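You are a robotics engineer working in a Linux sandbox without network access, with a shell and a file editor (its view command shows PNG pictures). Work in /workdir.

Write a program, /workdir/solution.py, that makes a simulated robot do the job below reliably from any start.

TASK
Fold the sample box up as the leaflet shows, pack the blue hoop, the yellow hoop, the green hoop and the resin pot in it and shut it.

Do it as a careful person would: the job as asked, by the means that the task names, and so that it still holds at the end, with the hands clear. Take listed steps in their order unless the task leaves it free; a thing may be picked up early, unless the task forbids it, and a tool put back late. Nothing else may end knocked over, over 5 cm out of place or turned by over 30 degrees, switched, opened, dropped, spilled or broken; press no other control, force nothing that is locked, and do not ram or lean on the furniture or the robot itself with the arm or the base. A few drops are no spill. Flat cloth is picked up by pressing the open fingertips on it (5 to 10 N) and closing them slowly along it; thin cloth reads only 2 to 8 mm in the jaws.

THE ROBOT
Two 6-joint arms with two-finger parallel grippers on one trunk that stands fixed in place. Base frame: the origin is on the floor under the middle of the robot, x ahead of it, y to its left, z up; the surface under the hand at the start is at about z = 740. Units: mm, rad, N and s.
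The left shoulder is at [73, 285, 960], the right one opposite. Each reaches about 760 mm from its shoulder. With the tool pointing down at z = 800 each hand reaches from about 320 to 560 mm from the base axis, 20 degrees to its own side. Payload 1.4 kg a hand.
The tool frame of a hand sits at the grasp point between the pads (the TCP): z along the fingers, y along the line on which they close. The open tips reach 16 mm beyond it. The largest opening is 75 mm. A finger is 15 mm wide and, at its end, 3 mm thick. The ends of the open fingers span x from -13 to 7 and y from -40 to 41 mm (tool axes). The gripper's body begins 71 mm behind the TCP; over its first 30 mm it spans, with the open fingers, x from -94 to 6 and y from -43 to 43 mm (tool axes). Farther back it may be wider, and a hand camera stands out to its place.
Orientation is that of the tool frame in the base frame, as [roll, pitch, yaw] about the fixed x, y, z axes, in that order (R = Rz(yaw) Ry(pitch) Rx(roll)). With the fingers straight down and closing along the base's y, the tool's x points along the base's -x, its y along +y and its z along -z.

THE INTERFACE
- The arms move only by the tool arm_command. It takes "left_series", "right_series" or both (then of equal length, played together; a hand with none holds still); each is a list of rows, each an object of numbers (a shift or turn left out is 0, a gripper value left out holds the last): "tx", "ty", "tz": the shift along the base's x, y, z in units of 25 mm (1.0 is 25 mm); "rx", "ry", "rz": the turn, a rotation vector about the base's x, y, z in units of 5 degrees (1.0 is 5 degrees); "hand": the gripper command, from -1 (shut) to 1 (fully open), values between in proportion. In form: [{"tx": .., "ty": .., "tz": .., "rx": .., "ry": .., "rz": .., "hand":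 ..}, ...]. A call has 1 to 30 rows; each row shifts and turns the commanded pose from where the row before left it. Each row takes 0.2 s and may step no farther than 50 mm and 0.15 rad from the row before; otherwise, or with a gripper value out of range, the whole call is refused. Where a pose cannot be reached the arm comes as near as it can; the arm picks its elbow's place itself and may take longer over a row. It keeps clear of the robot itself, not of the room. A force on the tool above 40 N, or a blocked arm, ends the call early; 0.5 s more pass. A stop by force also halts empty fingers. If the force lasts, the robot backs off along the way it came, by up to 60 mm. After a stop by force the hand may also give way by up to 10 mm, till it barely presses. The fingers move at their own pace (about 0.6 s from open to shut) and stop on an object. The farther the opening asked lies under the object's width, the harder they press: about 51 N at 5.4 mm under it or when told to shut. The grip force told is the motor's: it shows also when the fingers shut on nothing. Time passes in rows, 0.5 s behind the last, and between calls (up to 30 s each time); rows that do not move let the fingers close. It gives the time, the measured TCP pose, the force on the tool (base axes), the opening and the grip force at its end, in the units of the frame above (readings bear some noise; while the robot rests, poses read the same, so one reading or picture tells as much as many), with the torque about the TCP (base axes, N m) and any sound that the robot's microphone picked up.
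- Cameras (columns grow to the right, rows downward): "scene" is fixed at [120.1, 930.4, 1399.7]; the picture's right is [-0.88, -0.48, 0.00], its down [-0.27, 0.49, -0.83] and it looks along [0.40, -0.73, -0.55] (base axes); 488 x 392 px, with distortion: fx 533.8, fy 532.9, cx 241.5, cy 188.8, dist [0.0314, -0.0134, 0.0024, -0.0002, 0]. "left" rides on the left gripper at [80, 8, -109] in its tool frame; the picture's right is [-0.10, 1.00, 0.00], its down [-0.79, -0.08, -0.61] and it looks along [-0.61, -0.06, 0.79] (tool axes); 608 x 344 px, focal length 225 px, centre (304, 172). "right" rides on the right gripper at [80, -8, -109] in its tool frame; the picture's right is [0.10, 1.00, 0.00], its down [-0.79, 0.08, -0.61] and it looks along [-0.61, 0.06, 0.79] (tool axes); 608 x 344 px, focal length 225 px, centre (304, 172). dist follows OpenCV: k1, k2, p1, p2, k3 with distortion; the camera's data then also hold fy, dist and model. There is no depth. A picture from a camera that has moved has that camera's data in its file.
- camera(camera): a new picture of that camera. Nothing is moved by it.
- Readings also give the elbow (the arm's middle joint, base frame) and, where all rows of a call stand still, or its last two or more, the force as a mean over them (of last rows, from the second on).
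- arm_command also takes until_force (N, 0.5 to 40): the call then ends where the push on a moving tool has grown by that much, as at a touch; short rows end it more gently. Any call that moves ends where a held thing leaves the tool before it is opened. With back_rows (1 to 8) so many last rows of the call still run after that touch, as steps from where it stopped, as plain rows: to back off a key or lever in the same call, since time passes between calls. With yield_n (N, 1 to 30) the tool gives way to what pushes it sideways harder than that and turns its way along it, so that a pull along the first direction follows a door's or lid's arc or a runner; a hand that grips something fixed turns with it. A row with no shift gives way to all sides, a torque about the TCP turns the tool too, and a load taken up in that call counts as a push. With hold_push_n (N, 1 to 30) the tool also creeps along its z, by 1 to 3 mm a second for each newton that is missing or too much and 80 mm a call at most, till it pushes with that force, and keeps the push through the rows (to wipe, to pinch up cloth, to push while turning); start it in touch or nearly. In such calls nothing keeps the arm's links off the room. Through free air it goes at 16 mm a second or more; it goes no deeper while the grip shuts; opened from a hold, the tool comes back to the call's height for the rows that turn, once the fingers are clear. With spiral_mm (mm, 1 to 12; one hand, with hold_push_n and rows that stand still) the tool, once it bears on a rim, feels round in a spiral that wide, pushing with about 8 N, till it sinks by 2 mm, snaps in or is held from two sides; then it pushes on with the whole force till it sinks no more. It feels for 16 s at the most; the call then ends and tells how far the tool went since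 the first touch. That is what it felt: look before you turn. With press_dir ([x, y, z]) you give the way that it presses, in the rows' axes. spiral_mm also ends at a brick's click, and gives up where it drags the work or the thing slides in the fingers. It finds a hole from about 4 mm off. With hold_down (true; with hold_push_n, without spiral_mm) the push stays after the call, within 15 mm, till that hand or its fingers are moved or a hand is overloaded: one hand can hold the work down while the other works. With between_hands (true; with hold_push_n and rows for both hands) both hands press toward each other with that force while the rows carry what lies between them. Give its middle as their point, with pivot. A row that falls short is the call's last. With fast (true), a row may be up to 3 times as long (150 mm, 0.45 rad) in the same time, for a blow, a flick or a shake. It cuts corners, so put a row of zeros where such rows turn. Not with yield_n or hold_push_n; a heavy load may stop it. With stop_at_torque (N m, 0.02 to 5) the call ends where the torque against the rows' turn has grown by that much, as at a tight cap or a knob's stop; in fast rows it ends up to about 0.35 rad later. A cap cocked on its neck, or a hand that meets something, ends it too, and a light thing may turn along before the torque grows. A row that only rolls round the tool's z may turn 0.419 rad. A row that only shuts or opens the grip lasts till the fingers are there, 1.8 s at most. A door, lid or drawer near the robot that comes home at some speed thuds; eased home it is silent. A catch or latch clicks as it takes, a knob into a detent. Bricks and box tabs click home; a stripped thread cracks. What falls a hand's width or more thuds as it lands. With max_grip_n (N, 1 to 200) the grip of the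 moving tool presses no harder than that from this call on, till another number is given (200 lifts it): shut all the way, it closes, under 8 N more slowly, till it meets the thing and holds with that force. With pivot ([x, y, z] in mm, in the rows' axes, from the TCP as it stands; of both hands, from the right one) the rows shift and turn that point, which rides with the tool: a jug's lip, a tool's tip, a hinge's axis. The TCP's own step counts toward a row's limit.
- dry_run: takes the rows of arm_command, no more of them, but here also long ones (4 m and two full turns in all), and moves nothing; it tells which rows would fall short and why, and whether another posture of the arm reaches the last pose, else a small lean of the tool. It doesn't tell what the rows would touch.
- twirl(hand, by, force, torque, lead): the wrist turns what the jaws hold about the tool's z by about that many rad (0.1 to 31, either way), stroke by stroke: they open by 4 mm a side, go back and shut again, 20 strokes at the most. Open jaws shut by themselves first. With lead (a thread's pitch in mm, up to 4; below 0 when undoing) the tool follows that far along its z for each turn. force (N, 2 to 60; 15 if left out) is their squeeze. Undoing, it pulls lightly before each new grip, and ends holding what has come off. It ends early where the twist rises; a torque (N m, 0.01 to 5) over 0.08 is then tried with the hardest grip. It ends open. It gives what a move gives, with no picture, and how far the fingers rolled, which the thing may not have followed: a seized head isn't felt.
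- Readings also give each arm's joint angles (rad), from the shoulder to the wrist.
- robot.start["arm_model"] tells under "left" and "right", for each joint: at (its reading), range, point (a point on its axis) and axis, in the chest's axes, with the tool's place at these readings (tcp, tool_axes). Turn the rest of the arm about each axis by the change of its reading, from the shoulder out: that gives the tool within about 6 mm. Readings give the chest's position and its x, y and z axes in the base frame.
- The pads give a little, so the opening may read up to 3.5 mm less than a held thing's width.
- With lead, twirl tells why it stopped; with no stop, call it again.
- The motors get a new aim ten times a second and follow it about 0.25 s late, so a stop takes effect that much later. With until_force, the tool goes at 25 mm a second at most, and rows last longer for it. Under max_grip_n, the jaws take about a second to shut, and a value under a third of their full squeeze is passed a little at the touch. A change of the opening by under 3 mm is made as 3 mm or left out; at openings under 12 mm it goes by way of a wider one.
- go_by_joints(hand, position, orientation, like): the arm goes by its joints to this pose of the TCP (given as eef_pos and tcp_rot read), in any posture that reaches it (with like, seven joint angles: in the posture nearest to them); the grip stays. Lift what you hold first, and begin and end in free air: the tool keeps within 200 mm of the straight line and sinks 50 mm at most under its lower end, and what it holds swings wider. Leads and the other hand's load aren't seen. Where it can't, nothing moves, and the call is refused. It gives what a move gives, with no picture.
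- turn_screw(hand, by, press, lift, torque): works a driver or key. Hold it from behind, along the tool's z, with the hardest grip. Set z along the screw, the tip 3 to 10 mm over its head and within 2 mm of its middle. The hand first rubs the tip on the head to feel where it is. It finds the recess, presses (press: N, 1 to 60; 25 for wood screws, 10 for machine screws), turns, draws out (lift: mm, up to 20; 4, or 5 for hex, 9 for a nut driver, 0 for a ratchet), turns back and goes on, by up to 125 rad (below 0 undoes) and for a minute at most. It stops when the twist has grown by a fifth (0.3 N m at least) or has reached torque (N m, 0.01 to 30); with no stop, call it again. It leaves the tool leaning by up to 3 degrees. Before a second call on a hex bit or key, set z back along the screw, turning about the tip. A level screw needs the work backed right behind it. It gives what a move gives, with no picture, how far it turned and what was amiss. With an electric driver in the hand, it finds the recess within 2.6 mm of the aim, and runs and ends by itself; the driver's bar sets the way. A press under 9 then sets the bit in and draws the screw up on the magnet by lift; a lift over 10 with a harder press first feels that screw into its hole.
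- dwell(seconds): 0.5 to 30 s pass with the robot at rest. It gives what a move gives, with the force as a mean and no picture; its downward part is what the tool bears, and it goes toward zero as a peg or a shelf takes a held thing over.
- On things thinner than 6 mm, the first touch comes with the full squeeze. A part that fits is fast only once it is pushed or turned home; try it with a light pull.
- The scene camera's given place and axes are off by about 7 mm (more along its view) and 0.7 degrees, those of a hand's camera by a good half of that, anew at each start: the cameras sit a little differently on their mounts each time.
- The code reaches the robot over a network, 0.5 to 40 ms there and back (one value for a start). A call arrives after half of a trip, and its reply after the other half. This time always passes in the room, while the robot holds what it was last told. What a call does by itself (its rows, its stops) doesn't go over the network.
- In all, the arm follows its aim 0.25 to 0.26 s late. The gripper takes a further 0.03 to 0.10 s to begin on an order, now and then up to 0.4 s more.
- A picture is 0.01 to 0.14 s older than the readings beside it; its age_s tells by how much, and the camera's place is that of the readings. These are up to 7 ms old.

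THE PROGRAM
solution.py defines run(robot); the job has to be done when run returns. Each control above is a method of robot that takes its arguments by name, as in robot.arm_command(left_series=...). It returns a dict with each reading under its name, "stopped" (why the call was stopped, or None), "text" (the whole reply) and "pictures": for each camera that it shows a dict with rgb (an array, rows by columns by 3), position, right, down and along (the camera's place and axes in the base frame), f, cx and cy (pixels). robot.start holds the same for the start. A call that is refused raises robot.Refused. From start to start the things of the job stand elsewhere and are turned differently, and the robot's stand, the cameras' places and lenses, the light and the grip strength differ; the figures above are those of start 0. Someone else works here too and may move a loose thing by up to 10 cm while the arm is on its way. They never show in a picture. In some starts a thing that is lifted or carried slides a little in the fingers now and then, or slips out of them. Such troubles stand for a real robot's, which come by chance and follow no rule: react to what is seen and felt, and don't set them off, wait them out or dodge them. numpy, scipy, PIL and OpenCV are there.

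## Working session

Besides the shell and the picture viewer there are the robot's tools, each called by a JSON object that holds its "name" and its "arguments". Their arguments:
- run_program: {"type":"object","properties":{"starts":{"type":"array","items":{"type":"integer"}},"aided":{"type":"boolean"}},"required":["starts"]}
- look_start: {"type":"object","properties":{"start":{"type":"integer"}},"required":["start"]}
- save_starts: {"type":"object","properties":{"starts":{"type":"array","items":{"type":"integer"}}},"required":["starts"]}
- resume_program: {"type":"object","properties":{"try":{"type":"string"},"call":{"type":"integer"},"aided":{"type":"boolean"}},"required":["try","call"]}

Start 0 reads:
clock: 0.0
left_eef_pos: [273.8, 13.9, 952.8]
left_tcp_rot: [-3.14, 0.007, 3.133]
left_wrist_force: [-0.4, 0.5, 0.2]
left_torque: [0.0, 0.01, 0.04]
left_opening: 75.0
left_grip_force: 0.1
left_joint angles: [0.84, 0.436, 0.0, 1.398, 1.3, 1.574, 0.831]
left_elbow: [148.0, 202.0, 1198.9]
right_eef_pos: [298.1, -259.4, 982.4]
right_tcp_rot: [3.135, 0.003, -3.135]
right_wrist_force: [0.2, -0.7, -0.4]
right_torque: [-0.02, -0.02, -0.03]
right_opening: 75.0
right_grip_force: 0.1
right_joint angles: [0.141, 0.044, 0.0, 1.772, 1.321, 1.566, 0.133]
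right_elbow: [91.0, -296.0, 1224.1]
chest position: [-0.1, 0.0, 960.2]
chest axes: [[1.0, 0.0, 0.0], [0.0, 1.0, 0.0], [0.0, 0.0, 1.0]]
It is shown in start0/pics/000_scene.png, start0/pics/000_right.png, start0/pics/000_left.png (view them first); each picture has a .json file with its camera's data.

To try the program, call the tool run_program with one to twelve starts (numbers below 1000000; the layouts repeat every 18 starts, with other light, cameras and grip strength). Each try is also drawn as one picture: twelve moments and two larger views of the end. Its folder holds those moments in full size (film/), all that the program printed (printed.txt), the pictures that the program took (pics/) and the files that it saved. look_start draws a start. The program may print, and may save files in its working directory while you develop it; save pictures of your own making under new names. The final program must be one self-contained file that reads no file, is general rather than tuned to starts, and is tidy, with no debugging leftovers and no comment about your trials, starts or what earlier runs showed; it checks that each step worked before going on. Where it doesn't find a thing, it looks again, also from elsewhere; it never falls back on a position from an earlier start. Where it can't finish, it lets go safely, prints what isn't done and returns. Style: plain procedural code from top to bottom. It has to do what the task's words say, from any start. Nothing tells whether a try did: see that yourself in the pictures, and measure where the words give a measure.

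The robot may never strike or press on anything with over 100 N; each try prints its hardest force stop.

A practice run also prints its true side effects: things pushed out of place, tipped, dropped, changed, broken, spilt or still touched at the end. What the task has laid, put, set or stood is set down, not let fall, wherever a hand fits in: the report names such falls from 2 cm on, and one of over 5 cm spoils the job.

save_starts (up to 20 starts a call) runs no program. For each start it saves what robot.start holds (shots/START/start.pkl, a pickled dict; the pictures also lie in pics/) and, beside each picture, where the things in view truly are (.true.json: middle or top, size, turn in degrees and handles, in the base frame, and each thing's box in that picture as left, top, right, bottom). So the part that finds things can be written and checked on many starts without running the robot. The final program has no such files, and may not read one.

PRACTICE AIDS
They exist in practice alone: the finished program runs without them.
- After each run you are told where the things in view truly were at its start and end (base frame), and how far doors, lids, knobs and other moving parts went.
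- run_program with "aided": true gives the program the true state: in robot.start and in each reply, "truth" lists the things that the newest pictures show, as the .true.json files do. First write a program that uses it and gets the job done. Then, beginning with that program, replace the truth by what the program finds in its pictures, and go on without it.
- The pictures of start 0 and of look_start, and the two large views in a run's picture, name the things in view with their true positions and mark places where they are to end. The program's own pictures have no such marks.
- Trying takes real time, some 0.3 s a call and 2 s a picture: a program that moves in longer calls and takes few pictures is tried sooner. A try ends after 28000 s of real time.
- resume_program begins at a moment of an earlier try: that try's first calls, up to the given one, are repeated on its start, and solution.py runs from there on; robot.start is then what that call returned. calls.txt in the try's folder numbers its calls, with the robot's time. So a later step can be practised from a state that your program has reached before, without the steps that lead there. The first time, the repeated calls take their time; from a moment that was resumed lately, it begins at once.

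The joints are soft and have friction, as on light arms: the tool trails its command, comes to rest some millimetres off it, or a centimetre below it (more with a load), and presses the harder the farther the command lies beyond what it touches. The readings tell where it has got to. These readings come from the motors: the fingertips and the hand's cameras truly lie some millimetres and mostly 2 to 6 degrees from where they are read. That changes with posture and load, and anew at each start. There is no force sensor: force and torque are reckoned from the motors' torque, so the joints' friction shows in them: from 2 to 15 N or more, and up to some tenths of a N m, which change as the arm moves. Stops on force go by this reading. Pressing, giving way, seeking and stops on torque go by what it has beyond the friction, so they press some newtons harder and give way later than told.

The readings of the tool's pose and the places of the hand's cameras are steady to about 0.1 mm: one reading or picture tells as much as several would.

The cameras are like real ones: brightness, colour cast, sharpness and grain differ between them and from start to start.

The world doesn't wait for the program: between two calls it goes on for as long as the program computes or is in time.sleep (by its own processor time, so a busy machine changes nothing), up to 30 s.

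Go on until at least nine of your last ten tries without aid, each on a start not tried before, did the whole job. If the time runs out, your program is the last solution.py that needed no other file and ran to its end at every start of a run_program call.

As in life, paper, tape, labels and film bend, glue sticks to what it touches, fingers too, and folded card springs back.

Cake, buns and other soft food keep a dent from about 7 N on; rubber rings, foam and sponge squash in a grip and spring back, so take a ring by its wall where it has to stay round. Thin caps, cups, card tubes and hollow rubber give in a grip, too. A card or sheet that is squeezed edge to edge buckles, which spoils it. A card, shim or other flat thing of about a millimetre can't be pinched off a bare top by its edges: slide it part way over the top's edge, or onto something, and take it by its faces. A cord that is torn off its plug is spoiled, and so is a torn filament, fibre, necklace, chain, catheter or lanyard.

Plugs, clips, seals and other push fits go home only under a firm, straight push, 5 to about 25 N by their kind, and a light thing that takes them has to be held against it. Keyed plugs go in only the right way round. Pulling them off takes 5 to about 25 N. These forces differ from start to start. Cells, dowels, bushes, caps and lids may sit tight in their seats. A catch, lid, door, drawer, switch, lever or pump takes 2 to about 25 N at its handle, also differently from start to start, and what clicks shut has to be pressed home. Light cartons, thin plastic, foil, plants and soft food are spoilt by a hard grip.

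```bash
cd /workdir; ls -laR . | head -50; cat start0/pics/*.json; nproc; free -g; python3 -V; pip list 2>/dev/null
```

```text
.:
total 16
drwxr-xr-x  4 agent agent 4096 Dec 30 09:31 .
drwxr-xr-x 22 root  root  4096 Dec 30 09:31 ..
drwxr-xr-x  2 agent agent 4096 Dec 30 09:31 pics
drwxr-xr-x  3 agent agent 4096 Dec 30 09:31 start0

./pics:
total 8
drwxr-xr-x 2 agent agent 4096 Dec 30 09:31 .
drwxr-xr-x 4 agent agent 4096 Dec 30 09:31 ..

./start0:
total 12
drwxr-xr-x 3 agent agent 4096 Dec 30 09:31 .
drwxr-xr-x 4 agent agent 4096 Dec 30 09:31 ..
drwxr-xr-x 2 agent agent 4096 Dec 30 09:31 pics

./start0/pics:
total 872
drwxr-xr-x 2 agent agent   4096 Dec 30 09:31 .
drwxr-xr-x 3 agent agent   4096 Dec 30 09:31 ..
-rw-r--r-- 1 agent agent    195 Jan  1  1970 000_left.json
-rw-r--r-- 1 agent agent 308880 Jan  1  1970 000_left.png
-rw-r--r-- 1 agent agent    196 Jan  1  1970 000_right.json
-rw-r--r-- 1 agent agent 274111 Jan  1  1970 000_right.png
-rw-r--r-- 1 agent agent    272 Jan  1  1970 000_scene.json
-rw-r--r-- 1 agent agent 282660 Jan  1  1970 000_scene.png
{"position": [193.5, 22.3, 1061.0], "right": [0.1089, 0.994, -0.0017], "down": [0.7814, -0.0846, 0.6182], "along": [0.6143, -0.0687, -0.786], "f": 225.0, "cx": 304.0, "cy": 172.0, "age_s": 0.031}{"position": [217.1, -268.9, 1091.3], "right": [-0.103, 0.9946, 0.0063], "down": [0.7839, 0.0773, 0.6161], "along": [0.6122, 0.0684, -0.7877], "f": 225.0, "cx": 304.0, "cy": 172.0, "age_s": 0.027}{"position": [120.1, 930.4, 1399.7], "right": [-0.8772, -0.4802, 0.0], "down": [-0.2662, 0.4863, -0.8322], "along": [0.3996, -0.73, -0.5544], "f": 533.8, "cx": 241.5, "cy": 188.8, "fy": 532.9, "dist": [0.0314, -0.0134, 0.0024, -0.0002, 0], "model": "radial", "age_s": 0.1}2
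               total        used        free      shared  buff/cache   available
Mem:               3           0           3           0           0           3
Swap:              0           0           0
Python 3.13.15
```

View /workdir/start0/pics/000_scene.png

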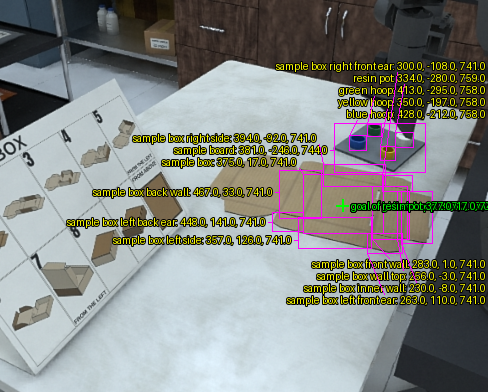

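View /workdir/start0/pics/000_right.png

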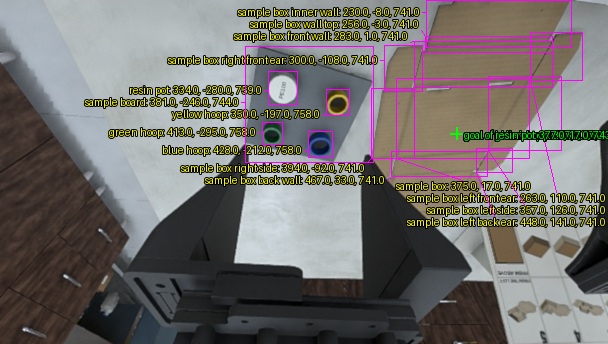

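View /workdir/start0/pics/000_left.png

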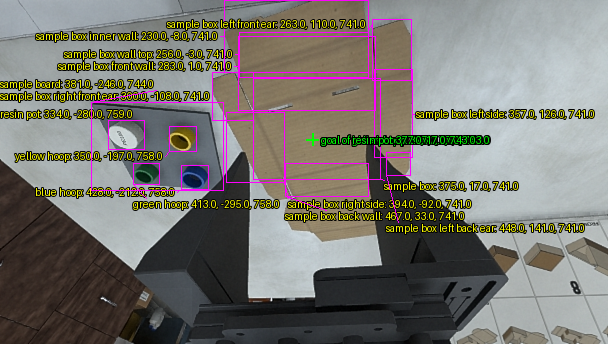

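{"name": "save_starts", "arguments": {"starts": [0,1,2,3,4,5,6,7,8,9,10,11,12,13,14,15,16,17]}}

```text
shots/0: start.pkl, pics/000_scene.true.json, pics/000_right.true.json, pics/000_left.true.json
shots/1: start.pkl, pics/000_scene.true.json, pics/000_right.true.json, pics/000_left.true.json
shots/2: start.pkl, pics/000_scene.true.json, pics/000_right.true.json, pics/000_left.true.json
shots/3: start.pkl, pics/000_scene.true.json, pics/000_right.true.json, pics/000_left.true.json
shots/4: start.pkl, pics/000_scene.true.json, pics/000_right.true.json, pics/000_left.true.json
shots/5: start.pkl, pics/000_scene.true.json, pics/000_right.true.json, pics/000_left.true.json
shots/6: start.pkl, pics/000_scene.true.json, pics/000_right.true.json, pics/000_left.true.json
shots/7: start.pkl, pics/000_scene.true.json, pics/000_right.true.json, pics/000_left.true.json
shots/8: start.pkl, pics/000_scene.true.json, pics/000_right.true.json, pics/000_left.true.json
shots/9: start.pkl, pics/000_scene.true.json, pics/000_right.true.json, pics/000_left.true.json
shots/10: start.pkl, pics/000_scene.true.json, pics/000_right.true.json, pics/000_left.true.json
shots/11: start.pkl, pics/000_scene.true.json, pics/000_right.true.json, pics/000_left.true.json
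shots/12: start.pkl, pics/000_scene.true.json, pics/000_right.true.json, pics/000_left.true.json
shots/13: start.pkl, pics/000_scene.true.json, pics/000_right.true.json, pics/000_left.true.json
shots/14: start.pkl, pics/000_scene.true.json, pics/000_right.true.json, pics/000_left.true.json
shots/15: start.pkl, pics/000_scene.true.json, pics/000_right.true.json, pics/000_left.true.json
shots/16: start.pkl, pics/000_scene.true.json, pics/000_right.true.json, pics/000_left.true.json
shots/17: start.pkl, pics/000_scene.true.json, pics/000_right.true.json, pics/000_left.true.json
```

```bash
cd /workdir; ls -R shots/0; cat shots/0/pics/000_scene.true.json; echo; python3 -c "
import pickle
s=pickle.load(open('shots/0/start.pkl','rb'))
for k,v in s.items():
    if k=='pictures':
        for c,p in v.items(): print(c,{a:(b if a!='rgb' else b.shape) for a,b in p.items()})
    else: print(k,':',v)
"; python3 -c "
import numpy,scipy,cv2,PIL;print(numpy.__version__,scipy.__version__,cv2.__version__,PIL.__version__)
import importlib
for m in ['matplotlib','mujoco','torch','sklearn','skimage','numba']:
    try: importlib.import_module(m); print(m,'ok')
    except Exception as e: print(m,'no')
"; which gcc g++ cc
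```

```text
shots/0:
pics
start.pkl

shots/0/pics:
000_left.json
000_left.png
000_left.true.json
000_right.json
000_right.png
000_right.true.json
000_scene.json
000_scene.png
000_scene.true.json
{"time_s": 0.0, "things": [{"name": "sample box", "centre": [375.0, 17.0, 741.0], "size": [173.0, 138.0, 3.0], "yaw": -80.0, "tilt": 0, "foot_top_z": [740.0, 743.0], "box": [303, 174, 383, 233]}, {"name": "blue hoop", "centre": [428.0, -212.0, 758.0], "size": [40.0, 40.0, 20.0], "yaw": 169.0, "tilt": 0, "foot_top_z": [748.0, 768.0], "box": [349, 135, 366, 150]}, {"name": "sample box inside", "top": [377.0, 17.0, 743.0], "size": [146.0, 101.0], "yaw": -80.0}, {"name": "yellow hoop", "centre": [350.0, -197.0, 758.0], "size": [32.0, 32.0, 20.0], "yaw": 169.0, "tilt": 0, "foot_top_z": [748.0, 768.0], "box": [380, 146, 395, 160]}, {"name": "green hoop", "centre": [413.0, -295.0, 758.0], "size": [32.0, 32.0, 20.0], "yaw": 169.0, "tilt": 0, "foot_top_z": [748.0, 768.0], "box": [367, 124, 381, 136]}, {"name": "resin pot", "centre": [334.0, -280.0, 759.0], "size": [40.0, 40.0, 22.0], "yaw": 169.0, "tilt": 0, "foot_top_z": [748.0, 770.0], "box": [395, 132, 413, 147]}, {"name": "sample box front wall", "centre": [283.0, 1.0, 741.0], "moves": "turns", "axis": [-0.17, 0.99, 0.0], "pivot": [307.0, 5.0, 741.0], "now": -0.0, "shut_open": [90.0, 0.0], "box": [372, 186, 407, 239]}, {"name": "sample box wall top", "centre": [256.0, -3.0, 741.0], "moves": "turns", "axis": [-0.17, 0.99, 0.0], "pivot": [260.0, -3.0, 741.0], "now": -0.0, "shut_open": [90.0, 0.0], "box": [397, 191, 409, 239]}, {"name": "sample box inner wall", "centre": [230.0, -8.0, 741.0], "handles": [[214.0, -11.0, 741.0]], "moves": "turns", "axis": [-0.17, 0.99, 0.0], "pivot": [253.0, -4.0, 741.0], "now": -0.0, "shut_open": [90.0,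 0.0], "box": [401, 191, 432, 243]}, {"name": "sample box left front ear", "centre": [263.0, 110.0, 741.0], "handles": [[242.0, 97.0, 741.0]], "moves": "turns", "axis": [-0.17, 0.99, 0.0], "pivot": [292.0, 116.0, 741.0], "now": -0.0, "shut_open": [90.0, 0.0], "box": [367, 233, 402, 253]}, {"name": "sample box right front ear", "centre": [300.0, -108.0, 741.0], "handles": [[277.0, -108.0, 741.0]], "moves": "turns", "axis": [-0.17, 0.99, 0.0], "pivot": [329.0, -104.0, 741.0], "now": -0.0, "shut_open": [90.0, 0.0], "box": [382, 175, 412, 191]}, {"name": "sample board", "centre": [381.0, -246.0, 744.0], "size": [160.0, 170.0, 8.0], "yaw": 169.0, "tilt": 0, "foot_top_z": [740.0, 748.0], "box": [334, 123, 425, 172]}, {"name": "sample box left side", "centre": [357.0, 126.0, 741.0], "moves": "turns", "axis": [0.99, 0.17, 0.0], "pivot": [361.0, 102.0, 741.0], "now": 0.0, "shut_open": [90.0, 0.0], "box": [298, 217, 371, 248]}, {"name": "sample box right side", "centre": [394.0, -92.0, 741.0], "moves": "turns", "axis": [-0.99, -0.17, 0.0], "pivot": [390.0, -68.0, 741.0], "now": 0.0, "shut_open": [90.0, 0.0], "box": [323, 164, 385, 186]}, {"name": "sample box back wall", "centre": [467.0, 33.0, 741.0], "moves": "turns", "axis": [0.17, -0.99, 0.0], "pivot": [443.0, 29.0, 741.0], "now": -0.0, "shut_open": [90.0, 0.0], "box": [279, 170, 321, 218]}, {"name": "sample box left back ear", "centre": [448.0, 141.0, 741.0], "handles": [[470.0, 135.0, 741.0]], "moves": "turns", "axis": [0.17, -0.99, 0.0], "pivot": [421.0, 138.0, 741.0], "now": 0.0, "shut_open": [90.0, 0.0], "box": [272, 212, 303, 231]}]}
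stopped : None
text : clock: 0.0
left_eef_pos: [273.8, 13.9, 952.8]
left_tcp_rot: [-3.14, 0.007, 3.133]
left_wrist_force: [-0.4, 0.5, 0.2]
left_torque: [0.0, 0.01, 0.04]
left_opening: 75.0
left_grip_force: 0.1
left_joint angles: [0.84, 0.436, 0.0, 1.398, 1.3, 1.574, 0.831]
left_elbow: [148.0, 202.0, 1198.9]
right_eef_pos: [298.1, -259.4, 982.4]
right_tcp_rot: [3.135, 0.003, -3.135]
right_wrist_force: [0.2, -0.7, -0.4]
right_torque: [-0.02, -0.02, -0.03]
right_opening: 75.0
right_grip_force: 0.1
right_joint angles: [0.141, 0.044, 0.0, 1.772, 1.321, 1.566, 0.133]
right_elbow: [91.0, -296.0, 1224.1]
chest position: [-0.1, 0.0, 960.2]
chest axes: [[1.0, 0.0, 0.0], [0.0, 1.0, 0.0], [0.0, 0.0, 1.0]]
clock : 0.0
left_eef_pos : [273.8, 13.9, 952.8]
left_tcp_rot : [-3.14, 0.007, 3.133]
left_wrist_force : [-0.4, 0.5, 0.2]
left_torque : [0.0, 0.01, 0.04]
left_opening : 75.0
left_grip_force : 0.1
left_joint angles : [0.84, 0.436, 0.0, 1.398, 1.3, 1.574, 0.831]
left_elbow : [148.0, 202.0, 1198.9]
right_eef_pos : [298.1, -259.4, 982.4]
right_tcp_rot : [3.135, 0.003, -3.135]
right_wrist_force : [0.2, -0.7, -0.4]
right_torque : [-0.02, -0.02, -0.03]
right_opening : 75.0
right_grip_force : 0.1
right_joint angles : [0.141, 0.044, 0.0, 1.772, 1.321, 1.566, 0.133]
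right_elbow : [91.0, -296.0, 1224.1]
chest position : [-0.1, 0.0, 960.2]
chest axes : [[1.0, 0.0, 0.0], [0.0, 1.0, 0.0], [0.0, 0.0, 1.0]]
scene {'position': array([ 120.1,  930.4, 1399.7]), 'right': array([-0.8772, -0.4802,  0.    ]), 'down': array([-0.2662,  0.4863, -0.8322]), 'along': array([ 0.3996, -0.73  , -0.5544]), 'f': 533.8, 'cx': 241.5, 'cy': 188.8, 'fy': 532.9, 'dist': array([ 0.0314, -0.0134,  0.0024, -0.0002,  0.    ]), 'model': 'radial', 'age_s': 0.1, 'rgb': (392, 488, 3)}
right {'position': array([ 217.1, -268.9, 1091.3]), 'right': array([-0.103 ,  0.9946,  0.0063]), 'down': array([0.7839, 0.0773, 0.6161]), 'along': array([ 0.6122,  0.0684, -0.7877]), 'f': 225.0, 'cx': 304.0, 'cy': 172.0, 'age_s': 0.027, 'rgb': (344, 608, 3)}
left {'position': array([ 193.5,   22.3, 1061. ]), 'right': array([ 0.1089,  0.994 , -0.0017]), 'down': array([ 0.7814, -0.0846,  0.6182]), 'along': array([ 0.6143, -0.0687, -0.786 ]), 'f': 225.0, 'cx': 304.0, 'cy': 172.0, 'age_s': 0.031, 'rgb': (344, 608, 3)}
arm_model : {'left': {'at': [0.8395, 0.43668, 0.0, 1.39731, 1.30079, 1.57464, 0.83043], 'range': [[-2.58309, 3.01942], [-1.53589, 2.05949], [0.0, 0.0], [0.03491, 3.05433], [-1.53589, 1.53589], [0.03491, 3.10669], [-2.05949, 2.05949]], 'point': [[60.0, 300.0, -40.9], [73.3, 285.1, 0.0], [73.3, 285.1, 0.0], [147.9, 202.0, 239.2], [316.3, 14.3, 233.4], [343.0, -15.5, 159.7], [316.9, 13.8, 124.1]], 'axis': [[0.0, 0.0, -1.0], [0.7444, 0.6678, 0.0], [0.0, 0.0, 0.0], [0.7444, 0.6678, 0.0], [0.7444, 0.6678, 0.0], [0.6678, -0.7444, 0.0068], [-0.0074, 0.0025, 1.0]], 'slides': [False, False, False, False, False, False, False], 'tcp': [273.9, 13.9, -7.2], 'tool_axes': [[-0.9999, 0.0091, -0.0074], [0.0091, 1.0, -0.0024], [0.0074, -0.0025, -1.0]]}, 'right': {'at': [0.14067, 0.04381, 0.0, 1.77133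, 1.32156, 1.56469, 0.13299], 'range': [[-2.58309, 3.01942], [-1.53589, 2.05949], [0.0, 0.0], [0.03491, 3.05433], [-1.53589, 1.53589], [0.03491, 3.10669], [-2.05949, 2.05949]], 'point': [[60.0, -300.0, -40.9], [79.8, -297.2, 0.0], [79.8, -297.2, 0.0], [91.3, -295.5, 263.7], [341.0, -260.2, 262.7], [380.5, -254.6, 188.9], [341.5, -259.9, 153.4]], 'axis': [[0.0, 0.0, 1.0], [-0.1402, 0.9901, 0.0], [0.0, 0.0, 0.0], [-0.1402, 0.9901, 0.0], [-0.1402, 0.9901, 0.0], [-0.9901, -0.1402, -0.0048], [0.004, 0.0067, -1.0]], 'slides': [False, False, False, False, False, False, False], 'tcp': [298.0, -259.4, 22.2], 'tool_axes': [[-1.0, -0.0077, -0.004], [-0.0077, 0.9999, 0.0066], [0.004, 0.0067, -1.0]]}}
2.3.5 1.16.1 4.12.0 12.3.0
matplotlib no
mujoco ok
torch no
sklearn no
skimage no
numba nowhich: no gcc in (/usr/local/sbin:/usr/local/bin:/usr/sbin:/usr/bin:/sbin:/bin)
which: no g++ in (/usr/local/sbin:/usr/local/bin:/usr/sbin:/usr/bin:/sbin:/bin)
which: no cc in (/usr/local/sbin:/usr/local/bin:/usr/sbin:/usr/bin:/sbin:/bin)
```

```bash
cd /workdir; mkdir -p v; python3 -c "
import cv2,numpy as np
ims=[cv2.imread(f'shots/{i}/pics/000_scene.png') for i in range(18)]
print([i.shape for i in ims])
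ims=[cv2.resize(i,(488,392)) for i in ims]
cv2.imwrite('v/a.png',np.vstack([np.hstack(ims[r*3:r*3+3]) for r in range(3)]))
cv2.imwrite('v/b.png',np.vstack([np.hstack(ims[9+r*3:9+r*3+3]) for r in range(3)]))
cv2.imwrite('v/c.png',cv2.resize(ims[0],None,fx=3,fy=3,interpolation=cv2.INTER_CUBIC))
"
```

```text
[(392, 488, 3), (392, 488, 3), (392, 488, 3), (392, 488, 3), (392, 488, 3), (392, 488, 3), (392, 488, 3), (392, 488, 3), (392, 488, 3), (392, 488, 3), (392, 488, 3), (392, 488, 3), (392, 488, 3), (392, 488, 3), (392, 488, 3), (392, 488, 3), (392, 488, 3), (392, 488, 3)]
```

View /workdir/v/a.png

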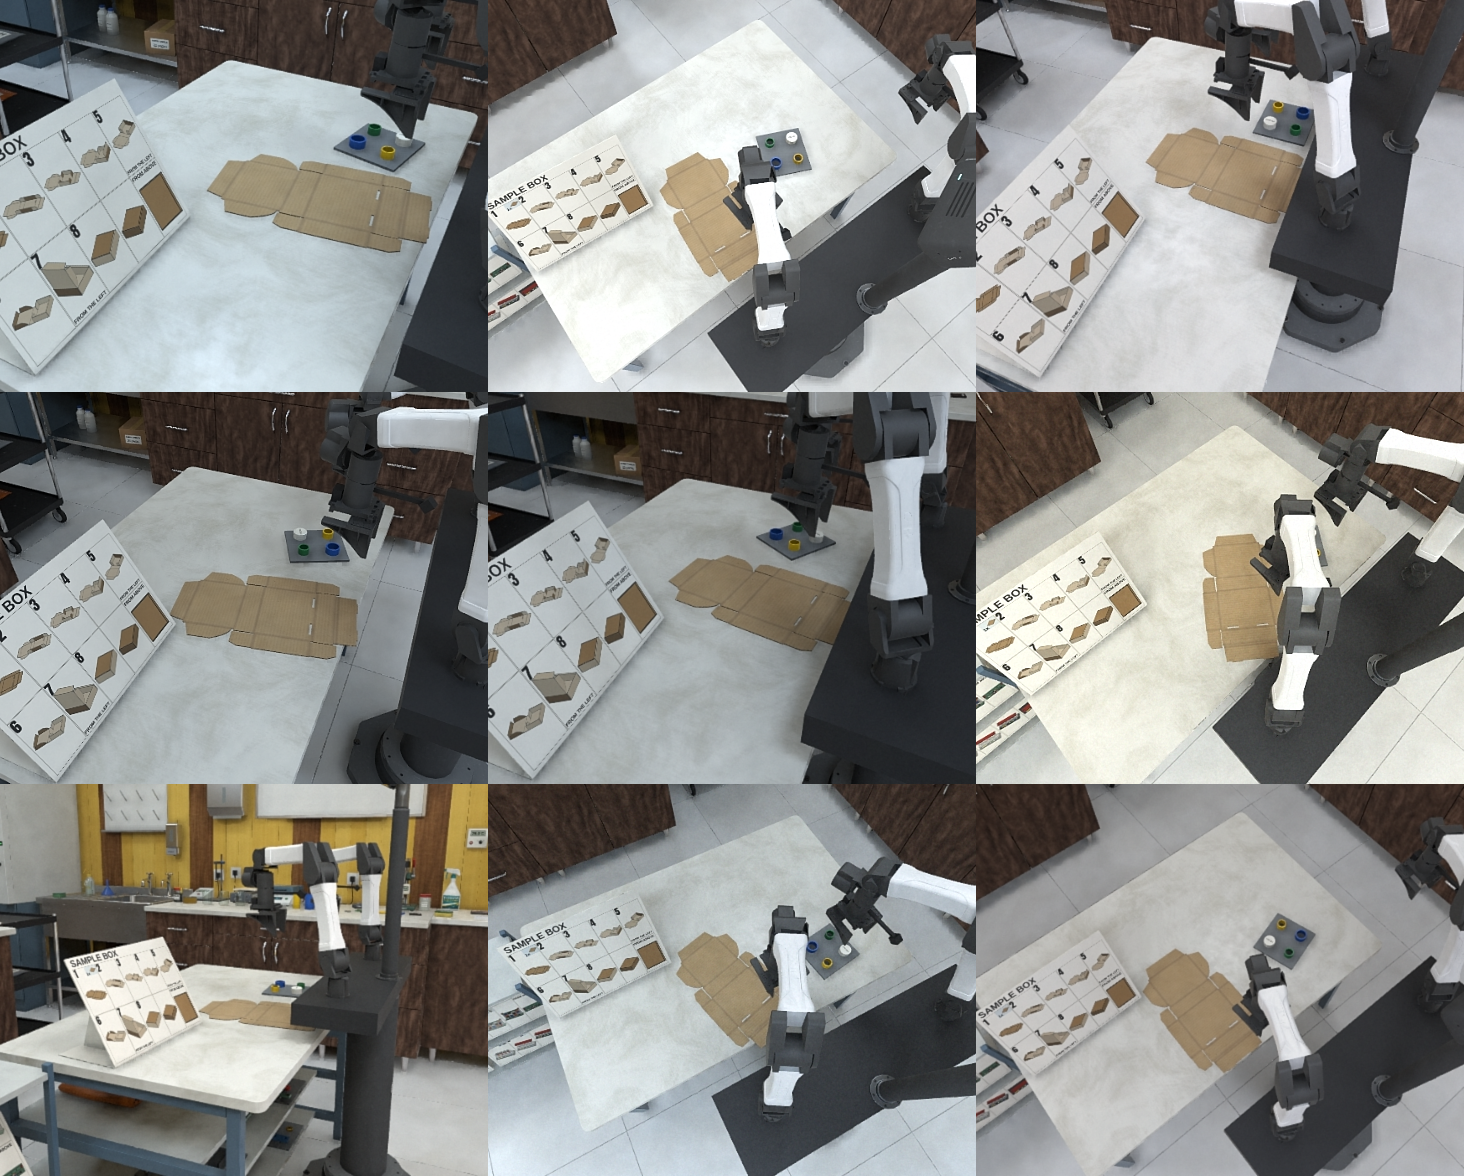

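View /workdir/v/c.png

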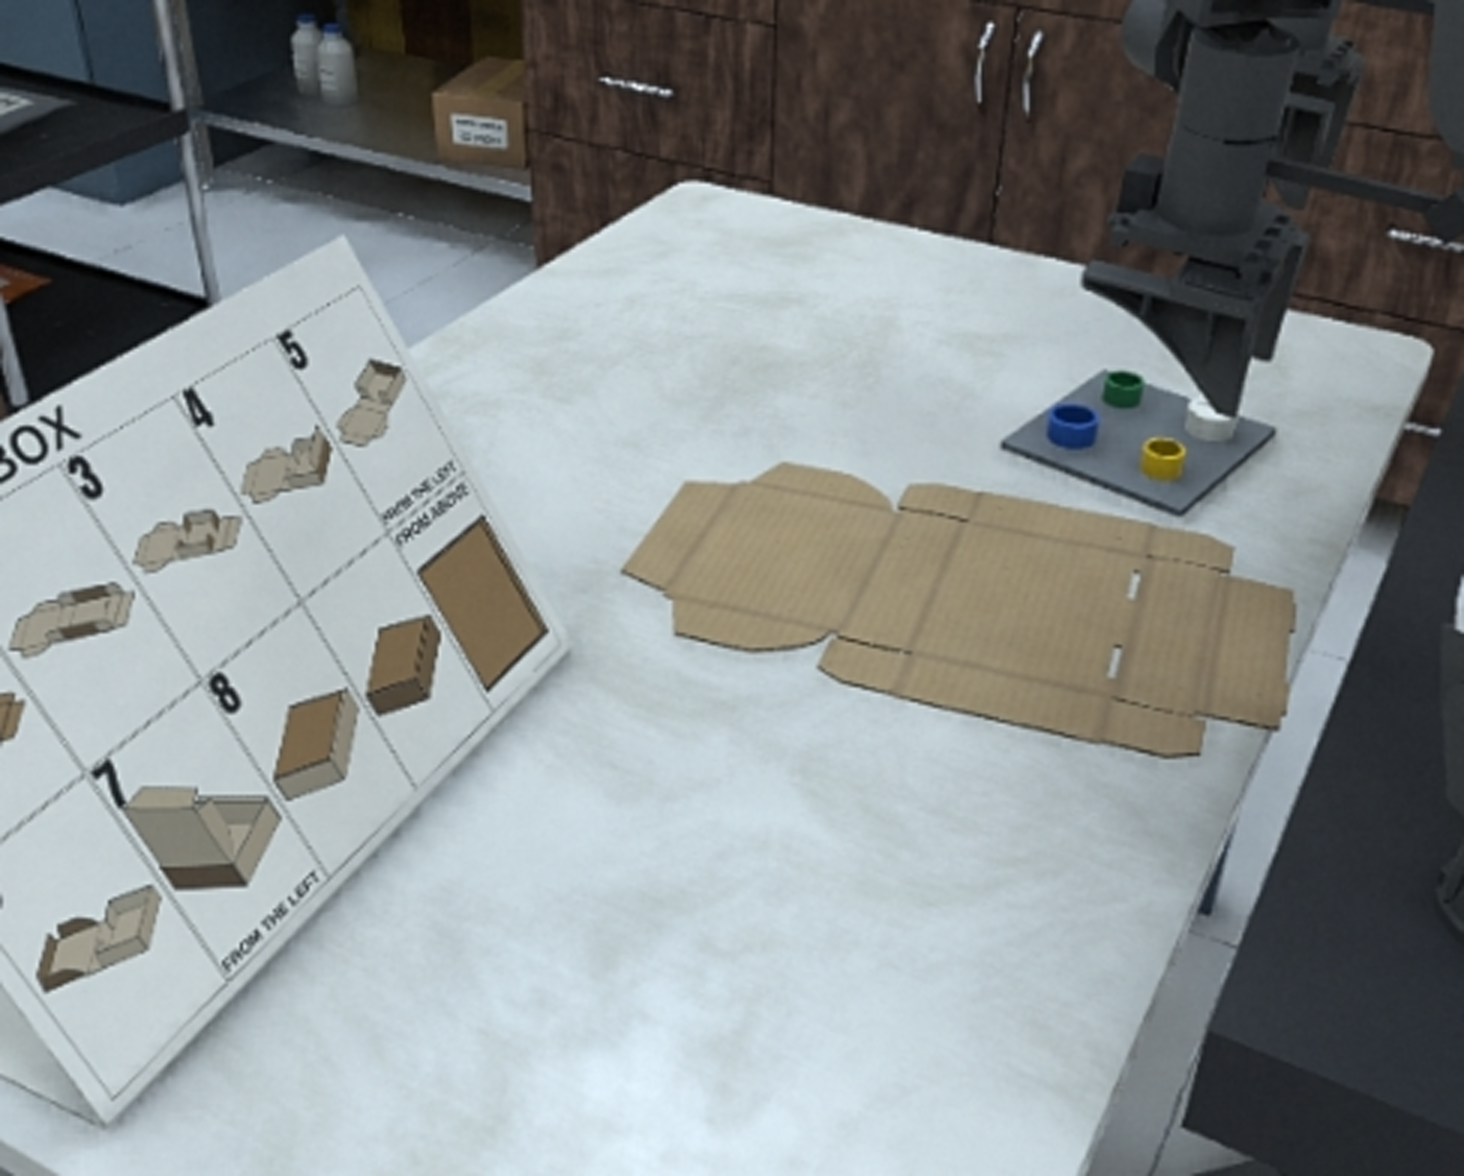

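```bash
cd /workdir; python3 -c "
import json,pickle
for i in range(18):
    T={}
    for c in ['scene','left','right']:
        for t in json.load(open(f'shots/{i}/pics/000_{c}.true.json'))['things']: T[t['name']]=t
    s=pickle.load(open(f'shots/{i}/start.pkl','rb'))
    print(i,'L',s['left_eef_pos'],'R',s['right_eef_pos'],s['chest position'],s['scene']['position'])
    for n in ['sample box','sample box inside','sample board','blue hoop','yellow hoop','green hoop','resin pot']:
        t=T.get(n)
        if t: print('    ',n,t.get('centre',t.get('top')),t['size'],t['yaw'])
    print('   ',[n for n in T if 'sample box' not in n])
"
python3 -c "
import json
T={}
for i in [1,7,8]:
  print(i)
  T={}
  for c in ['scene','left','right']:
    for t in json.load(open(f'shots/{i}/pics/000_{c}.true.json'))['things']: T[t['name']]=t
  for t in T.values(): t.pop('box',0); print(t)
"
```

```text
1
{'name': 'sample box', 'centre': [420.0, 187.0, 741.0], 'size': [173.0, 138.0, 3.0], 'yaw': -96.0, 'tilt': 0, 'foot_top_z': [740.0, 743.0]}
{'name': 'blue hoop', 'centre': [488.0, -95.0, 758.0], 'size': [40.0, 40.0, 20.0], 'yaw': -114.0, 'tilt': 0, 'foot_top_z': [748.0, 768.0]}
{'name': 'sample box inside', 'top': [422.0, 187.0, 743.0], 'size': [146.0, 101.0], 'yaw': -96.0}
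{'name': 'yellow hoop', 'centre': [455.0, -168.0, 758.0], 'size': [32.0, 32.0, 20.0], 'yaw': -114.0, 'tilt': 0, 'foot_top_z': [748.0, 768.0]}
{'name': 'green hoop', 'centre': [564.0, -130.0, 758.0], 'size': [32.0, 32.0, 20.0], 'yaw': -114.0, 'tilt': 0, 'foot_top_z': [748.0, 768.0]}
{'name': 'resin pot', 'centre': [531.0, -202.0, 759.0], 'size': [40.0, 40.0, 22.0], 'yaw': -114.0, 'tilt': 0, 'foot_top_z': [748.0, 770.0]}
{'name': 'sample box wall top', 'centre': [300.0, 200.0, 741.0], 'moves': 'turns', 'axis': [0.1, 0.99, 0.0], 'pivot': [303.0, 200.0, 741.0], 'now': -0.0, 'shut_open': [90.0, 0.0]}
{'name': 'sample box right front ear', 'centre': [314.0, 87.0, 741.0], 'handles': [[292.0, 94.0, 741.0]], 'moves': 'turns', 'axis': [0.1, 0.99, 0.0], 'pivot': [343.0, 84.0, 741.0], 'now': -0.0, 'shut_open': [90.0, 0.0]}
{'name': 'sample box front wall', 'centre': [327.0, 197.0, 741.0], 'moves': 'turns', 'axis': [0.1, 0.99, 0.0], 'pivot': [351.0, 195.0, 741.0], 'now': -0.0, 'shut_open': [90.0, 0.0]}
{'name': 'sample box inner wall', 'centre': [273.0, 203.0, 741.0], 'handles': [[258.0, 204.0, 741.0]], 'moves': 'turns', 'axis': [0.1, 0.99, 0.0], 'pivot': [297.0, 200.0, 741.0], 'now': -0.0, 'shut_open': [90.0, 0.0]}
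{'name': 'sample box right side', 'centre': [408.0, 77.0, 741.0], 'moves': 'turns', 'axis': [-0.99, 0.1, 0.0], 'pivot': [411.0, 101.0, 741.0], 'now': 0.0, 'shut_open': [90.0, 0.0]}
{'name': 'sample box left front ear', 'centre': [337.0, 307.0, 741.0], 'handles': [[313.0, 300.0, 741.0]], 'moves': 'turns', 'axis': [0.1, 0.99, 0.0], 'pivot': [366.0, 305.0, 741.0], 'now': -0.0, 'shut_open': [90.0, 0.0]}
{'name': 'sample box left side', 'centre': [431.0, 297.0, 741.0], 'moves': 'turns', 'axis': [0.99, -0.1, 0.0], 'pivot': [429.0, 273.0, 741.0], 'now': 0.0, 'shut_open': [90.0, 0.0]}
{'name': 'sample box right back ear', 'centre': [500.0, 68.0, 741.0], 'handles': [[521.0, 70.0, 741.0]], 'moves': 'turns', 'axis': [-0.1, -0.99, 0.0], 'pivot': [474.0, 70.0, 741.0], 'now': 0.0, 'shut_open': [90.0, 0.0]}
{'name': 'sample box back wall', 'centre': [513.0, 178.0, 741.0], 'moves': 'turns', 'axis': [-0.1, -0.99, 0.0], 'pivot': [489.0, 180.0, 741.0], 'now': -0.0, 'shut_open': [90.0, 0.0]}
{'name': 'sample box left back ear', 'centre': [524.0, 288.0, 741.0], 'handles': [[543.0, 276.0, 741.0]], 'moves': 'turns', 'axis': [-0.1, -0.99, 0.0], 'pivot': [497.0, 291.0, 741.0], 'now': 0.0, 'shut_open': [90.0, 0.0]}
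7
{'name': 'sample box', 'centre': [411.0, 194.0, 741.0], 'size': [173.0, 138.0, 3.0], 'yaw': -75.0, 'tilt': 0, 'foot_top_z': [740.0, 743.0]}
{'name': 'blue hoop', 'centre': [457.0, -110.0, 758.0], 'size': [40.0, 40.0, 20.0], 'yaw': -172.0, 'tilt': 0, 'foot_top_z': [748.0, 768.0]}
{'name': 'sample box inside', 'top': [412.0, 195.0, 743.0], 'size': [146.0, 101.0], 'yaw': -75.0}
{'name': 'yellow hoop', 'centre': [377.0, -122.0, 758.0], 'size': [32.0, 32.0, 20.0], 'yaw': -172.0, 'tilt': 0, 'foot_top_z': [748.0, 768.0]}
{'name': 'green hoop', 'centre': [469.0, -194.0, 758.0], 'size': [32.0, 32.0, 20.0], 'yaw': -172.0, 'tilt': 0, 'foot_top_z': [748.0, 768.0]}
{'name': 'resin pot', 'centre': [389.0, -205.0, 759.0], 'size': [40.0, 40.0, 22.0], 'yaw': -172.0, 'tilt': 0, 'foot_top_z': [748.0, 770.0]}
{'name': 'sample board', 'centre': [423.0, -158.0, 744.0], 'size': [160.0, 170.0, 8.0], 'yaw': -172.0, 'tilt': 0, 'foot_top_z': [740.0, 748.0]}
{'name': 'sample box wall top', 'centre': [294.0, 164.0, 741.0], 'moves': 'turns', 'axis': [-0.26, 0.97, 0.0], 'pivot': [298.0, 164.0, 741.0], 'now': -0.0, 'shut_open': [90.0, 0.0]}
{'name': 'sample box front wall', 'centre': [321.0, 171.0, 741.0], 'moves': 'turns', 'axis': [-0.26, 0.97, 0.0], 'pivot': [344.0, 177.0, 741.0], 'now': -0.0, 'shut_open': [90.0, 0.0]}
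{'name': 'sample box inner wall', 'centre': [268.0, 157.0, 741.0], 'handles': [[253.0, 153.0, 741.0]], 'moves': 'turns', 'axis': [-0.26, 0.97, 0.0], 'pivot': [291.0, 163.0, 741.0], 'now': -0.0, 'shut_open': [90.0, 0.0]}
{'name': 'sample box right front ear', 'centre': [347.0, 63.0, 741.0], 'handles': [[324.0, 62.0, 741.0]], 'moves': 'turns', 'axis': [-0.26, 0.97, 0.0], 'pivot': [376.0, 70.0, 741.0], 'now': -0.0, 'shut_open': [90.0, 0.0]}
{'name': 'sample box right side', 'centre': [439.0, 87.0, 741.0], 'moves': 'turns', 'axis': [-0.97, -0.26, 0.0], 'pivot': [433.0, 111.0, 741.0], 'now': 0.0, 'shut_open': [90.0, 0.0]}
{'name': 'sample box left front ear', 'centre': [291.0, 277.0, 741.0], 'handles': [[271.0, 262.0, 741.0]], 'moves': 'turns', 'axis': [-0.26, 0.97, 0.0], 'pivot': [319.0, 285.0, 741.0], 'now': -0.0, 'shut_open': [90.0, 0.0]}
{'name': 'sample box left side', 'centre': [382.0, 301.0, 741.0], 'moves': 'turns', 'axis': [0.97, 0.26, 0.0], 'pivot': [389.0, 278.0, 741.0], 'now': 0.0, 'shut_open': [90.0, 0.0]}
{'name': 'sample box back wall', 'centre': [501.0, 218.0, 741.0], 'moves': 'turns', 'axis': [0.26, -0.97, 0.0], 'pivot': [477.0, 212.0, 741.0], 'now': -0.0, 'shut_open': [90.0, 0.0]}
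{'name': 'sample box right back ear', 'centre': [529.0, 111.0, 741.0], 'handles': [[547.0, 121.0, 741.0]], 'moves': 'turns', 'axis': [0.26, -0.97, 0.0], 'pivot': [503.0, 104.0, 741.0], 'now': 0.0, 'shut_open': [90.0, 0.0]}
8
{'name': 'sample box', 'centre': [473.0, 239.0, 741.0], 'size': [173.0, 138.0, 3.0], 'yaw': -90.0, 'tilt': 0, 'foot_top_z': [740.0, 743.0]}
{'name': 'blue hoop', 'centre': [511.0, -202.0, 758.0], 'size': [40.0, 40.0, 20.0], 'yaw': 17.0, 'tilt': 0, 'foot_top_z': [748.0, 768.0]}
{'name': 'sample box inside', 'top': [475.0, 239.0, 743.0], 'size': [146.0, 101.0], 'yaw': -90.0}
{'name': 'yellow hoop', 'centre': [587.0, -178.0, 758.0], 'size': [32.0, 32.0, 20.0], 'yaw': 17.0, 'tilt': 0, 'foot_top_z': [748.0, 768.0]}
{'name': 'green hoop', 'centre': [486.0, -122.0, 758.0], 'size': [32.0, 32.0, 20.0], 'yaw': 17.0, 'tilt': 0, 'foot_top_z': [748.0, 768.0]}
{'name': 'resin pot', 'centre': [562.0, -98.0, 759.0], 'size': [40.0, 40.0, 22.0], 'yaw': 17.0, 'tilt': 0, 'foot_top_z': [748.0, 770.0]}
{'name': 'sample box inner wall', 'centre': [325.0, 238.0, 741.0], 'handles': [[310.0, 238.0, 741.0]], 'moves': 'turns', 'axis': [0.0, 1.0, 0.0], 'pivot': [349.0, 238.0, 741.0], 'now': 0.0, 'shut_open': [90.0, 0.0]}
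{'name': 'sample box wall top', 'centre': [352.0, 238.0, 741.0], 'moves': 'turns', 'axis': [0.0, 1.0, 0.0], 'pivot': [356.0, 238.0, 741.0], 'now': -0.0, 'shut_open': [90.0, 0.0]}
{'name': 'sample box right front ear', 'centre': [378.0, 128.0, 741.0], 'handles': [[355.0, 132.0, 741.0]], 'moves': 'turns', 'axis': [0.0, 1.0, 0.0], 'pivot': [407.0, 127.0, 741.0], 'now': -0.0, 'shut_open': [90.0, 0.0]}
{'name': 'sample box front wall', 'centre': [380.0, 238.0, 741.0], 'moves': 'turns', 'axis': [0.0, 1.0, 0.0], 'pivot': [404.0, 238.0, 741.0], 'now': -0.0, 'shut_open': [90.0, 0.0]}
{'name': 'sample box right side', 'centre': [473.0, 128.0, 741.0], 'moves': 'turns', 'axis': [-1.0, 0.0, 0.0], 'pivot': [473.0, 152.0, 741.0], 'now': 0.0, 'shut_open': [90.0, 0.0]}
{'name': 'sample box left front ear', 'centre': [378.0, 349.0, 741.0], 'handles': [[355.0, 339.0, 741.0]], 'moves': 'turns', 'axis': [0.0, 1.0, 0.0], 'pivot': [407.0, 350.0, 741.0], 'now': -0.0, 'shut_open': [90.0, 0.0]}
{'name': 'sample box left side', 'centre': [472.0, 349.0, 741.0], 'moves': 'turns', 'axis': [1.0, 0.0, 0.0], 'pivot': [473.0, 325.0, 741.0], 'now': 0.0, 'shut_open': [90.0, 0.0]}
{'name': 'sample box right back ear', 'centre': [566.0, 128.0, 741.0], 'handles': [[586.0, 133.0, 741.0]], 'moves': 'turns', 'axis': [0.0, -1.0, 0.0], 'pivot': [539.0, 128.0, 741.0], 'now': 0.0, 'shut_open': [90.0, 0.0]}
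{'name': 'sample box back wall', 'centre': [566.0, 239.0, 741.0], 'moves': 'turns', 'axis': [0.0, -1.0, 0.0], 'pivot': [542.0, 239.0, 741.0], 'now': -0.0, 'shut_open': [90.0, 0.0]}
{'name': 'sample box left back ear', 'centre': [565.0, 349.0, 741.0], 'handles': [[586.0, 340.0, 741.0]], 'moves': 'turns', 'axis': [0.0, -1.0, 0.0], 'pivot': [538.0, 350.0, 741.0], 'now': 0.0, 'shut_open': [90.0, 0.0]}Traceback (most recent call last):
  File "<string>", line 8, in <module>
    print(i,'L',s['left_eef_pos'],'R',s['right_eef_pos'],s['chest position'],s['scene']['position'])
                                                                             ~^^^^^^^^^
KeyError: 'scene'
```

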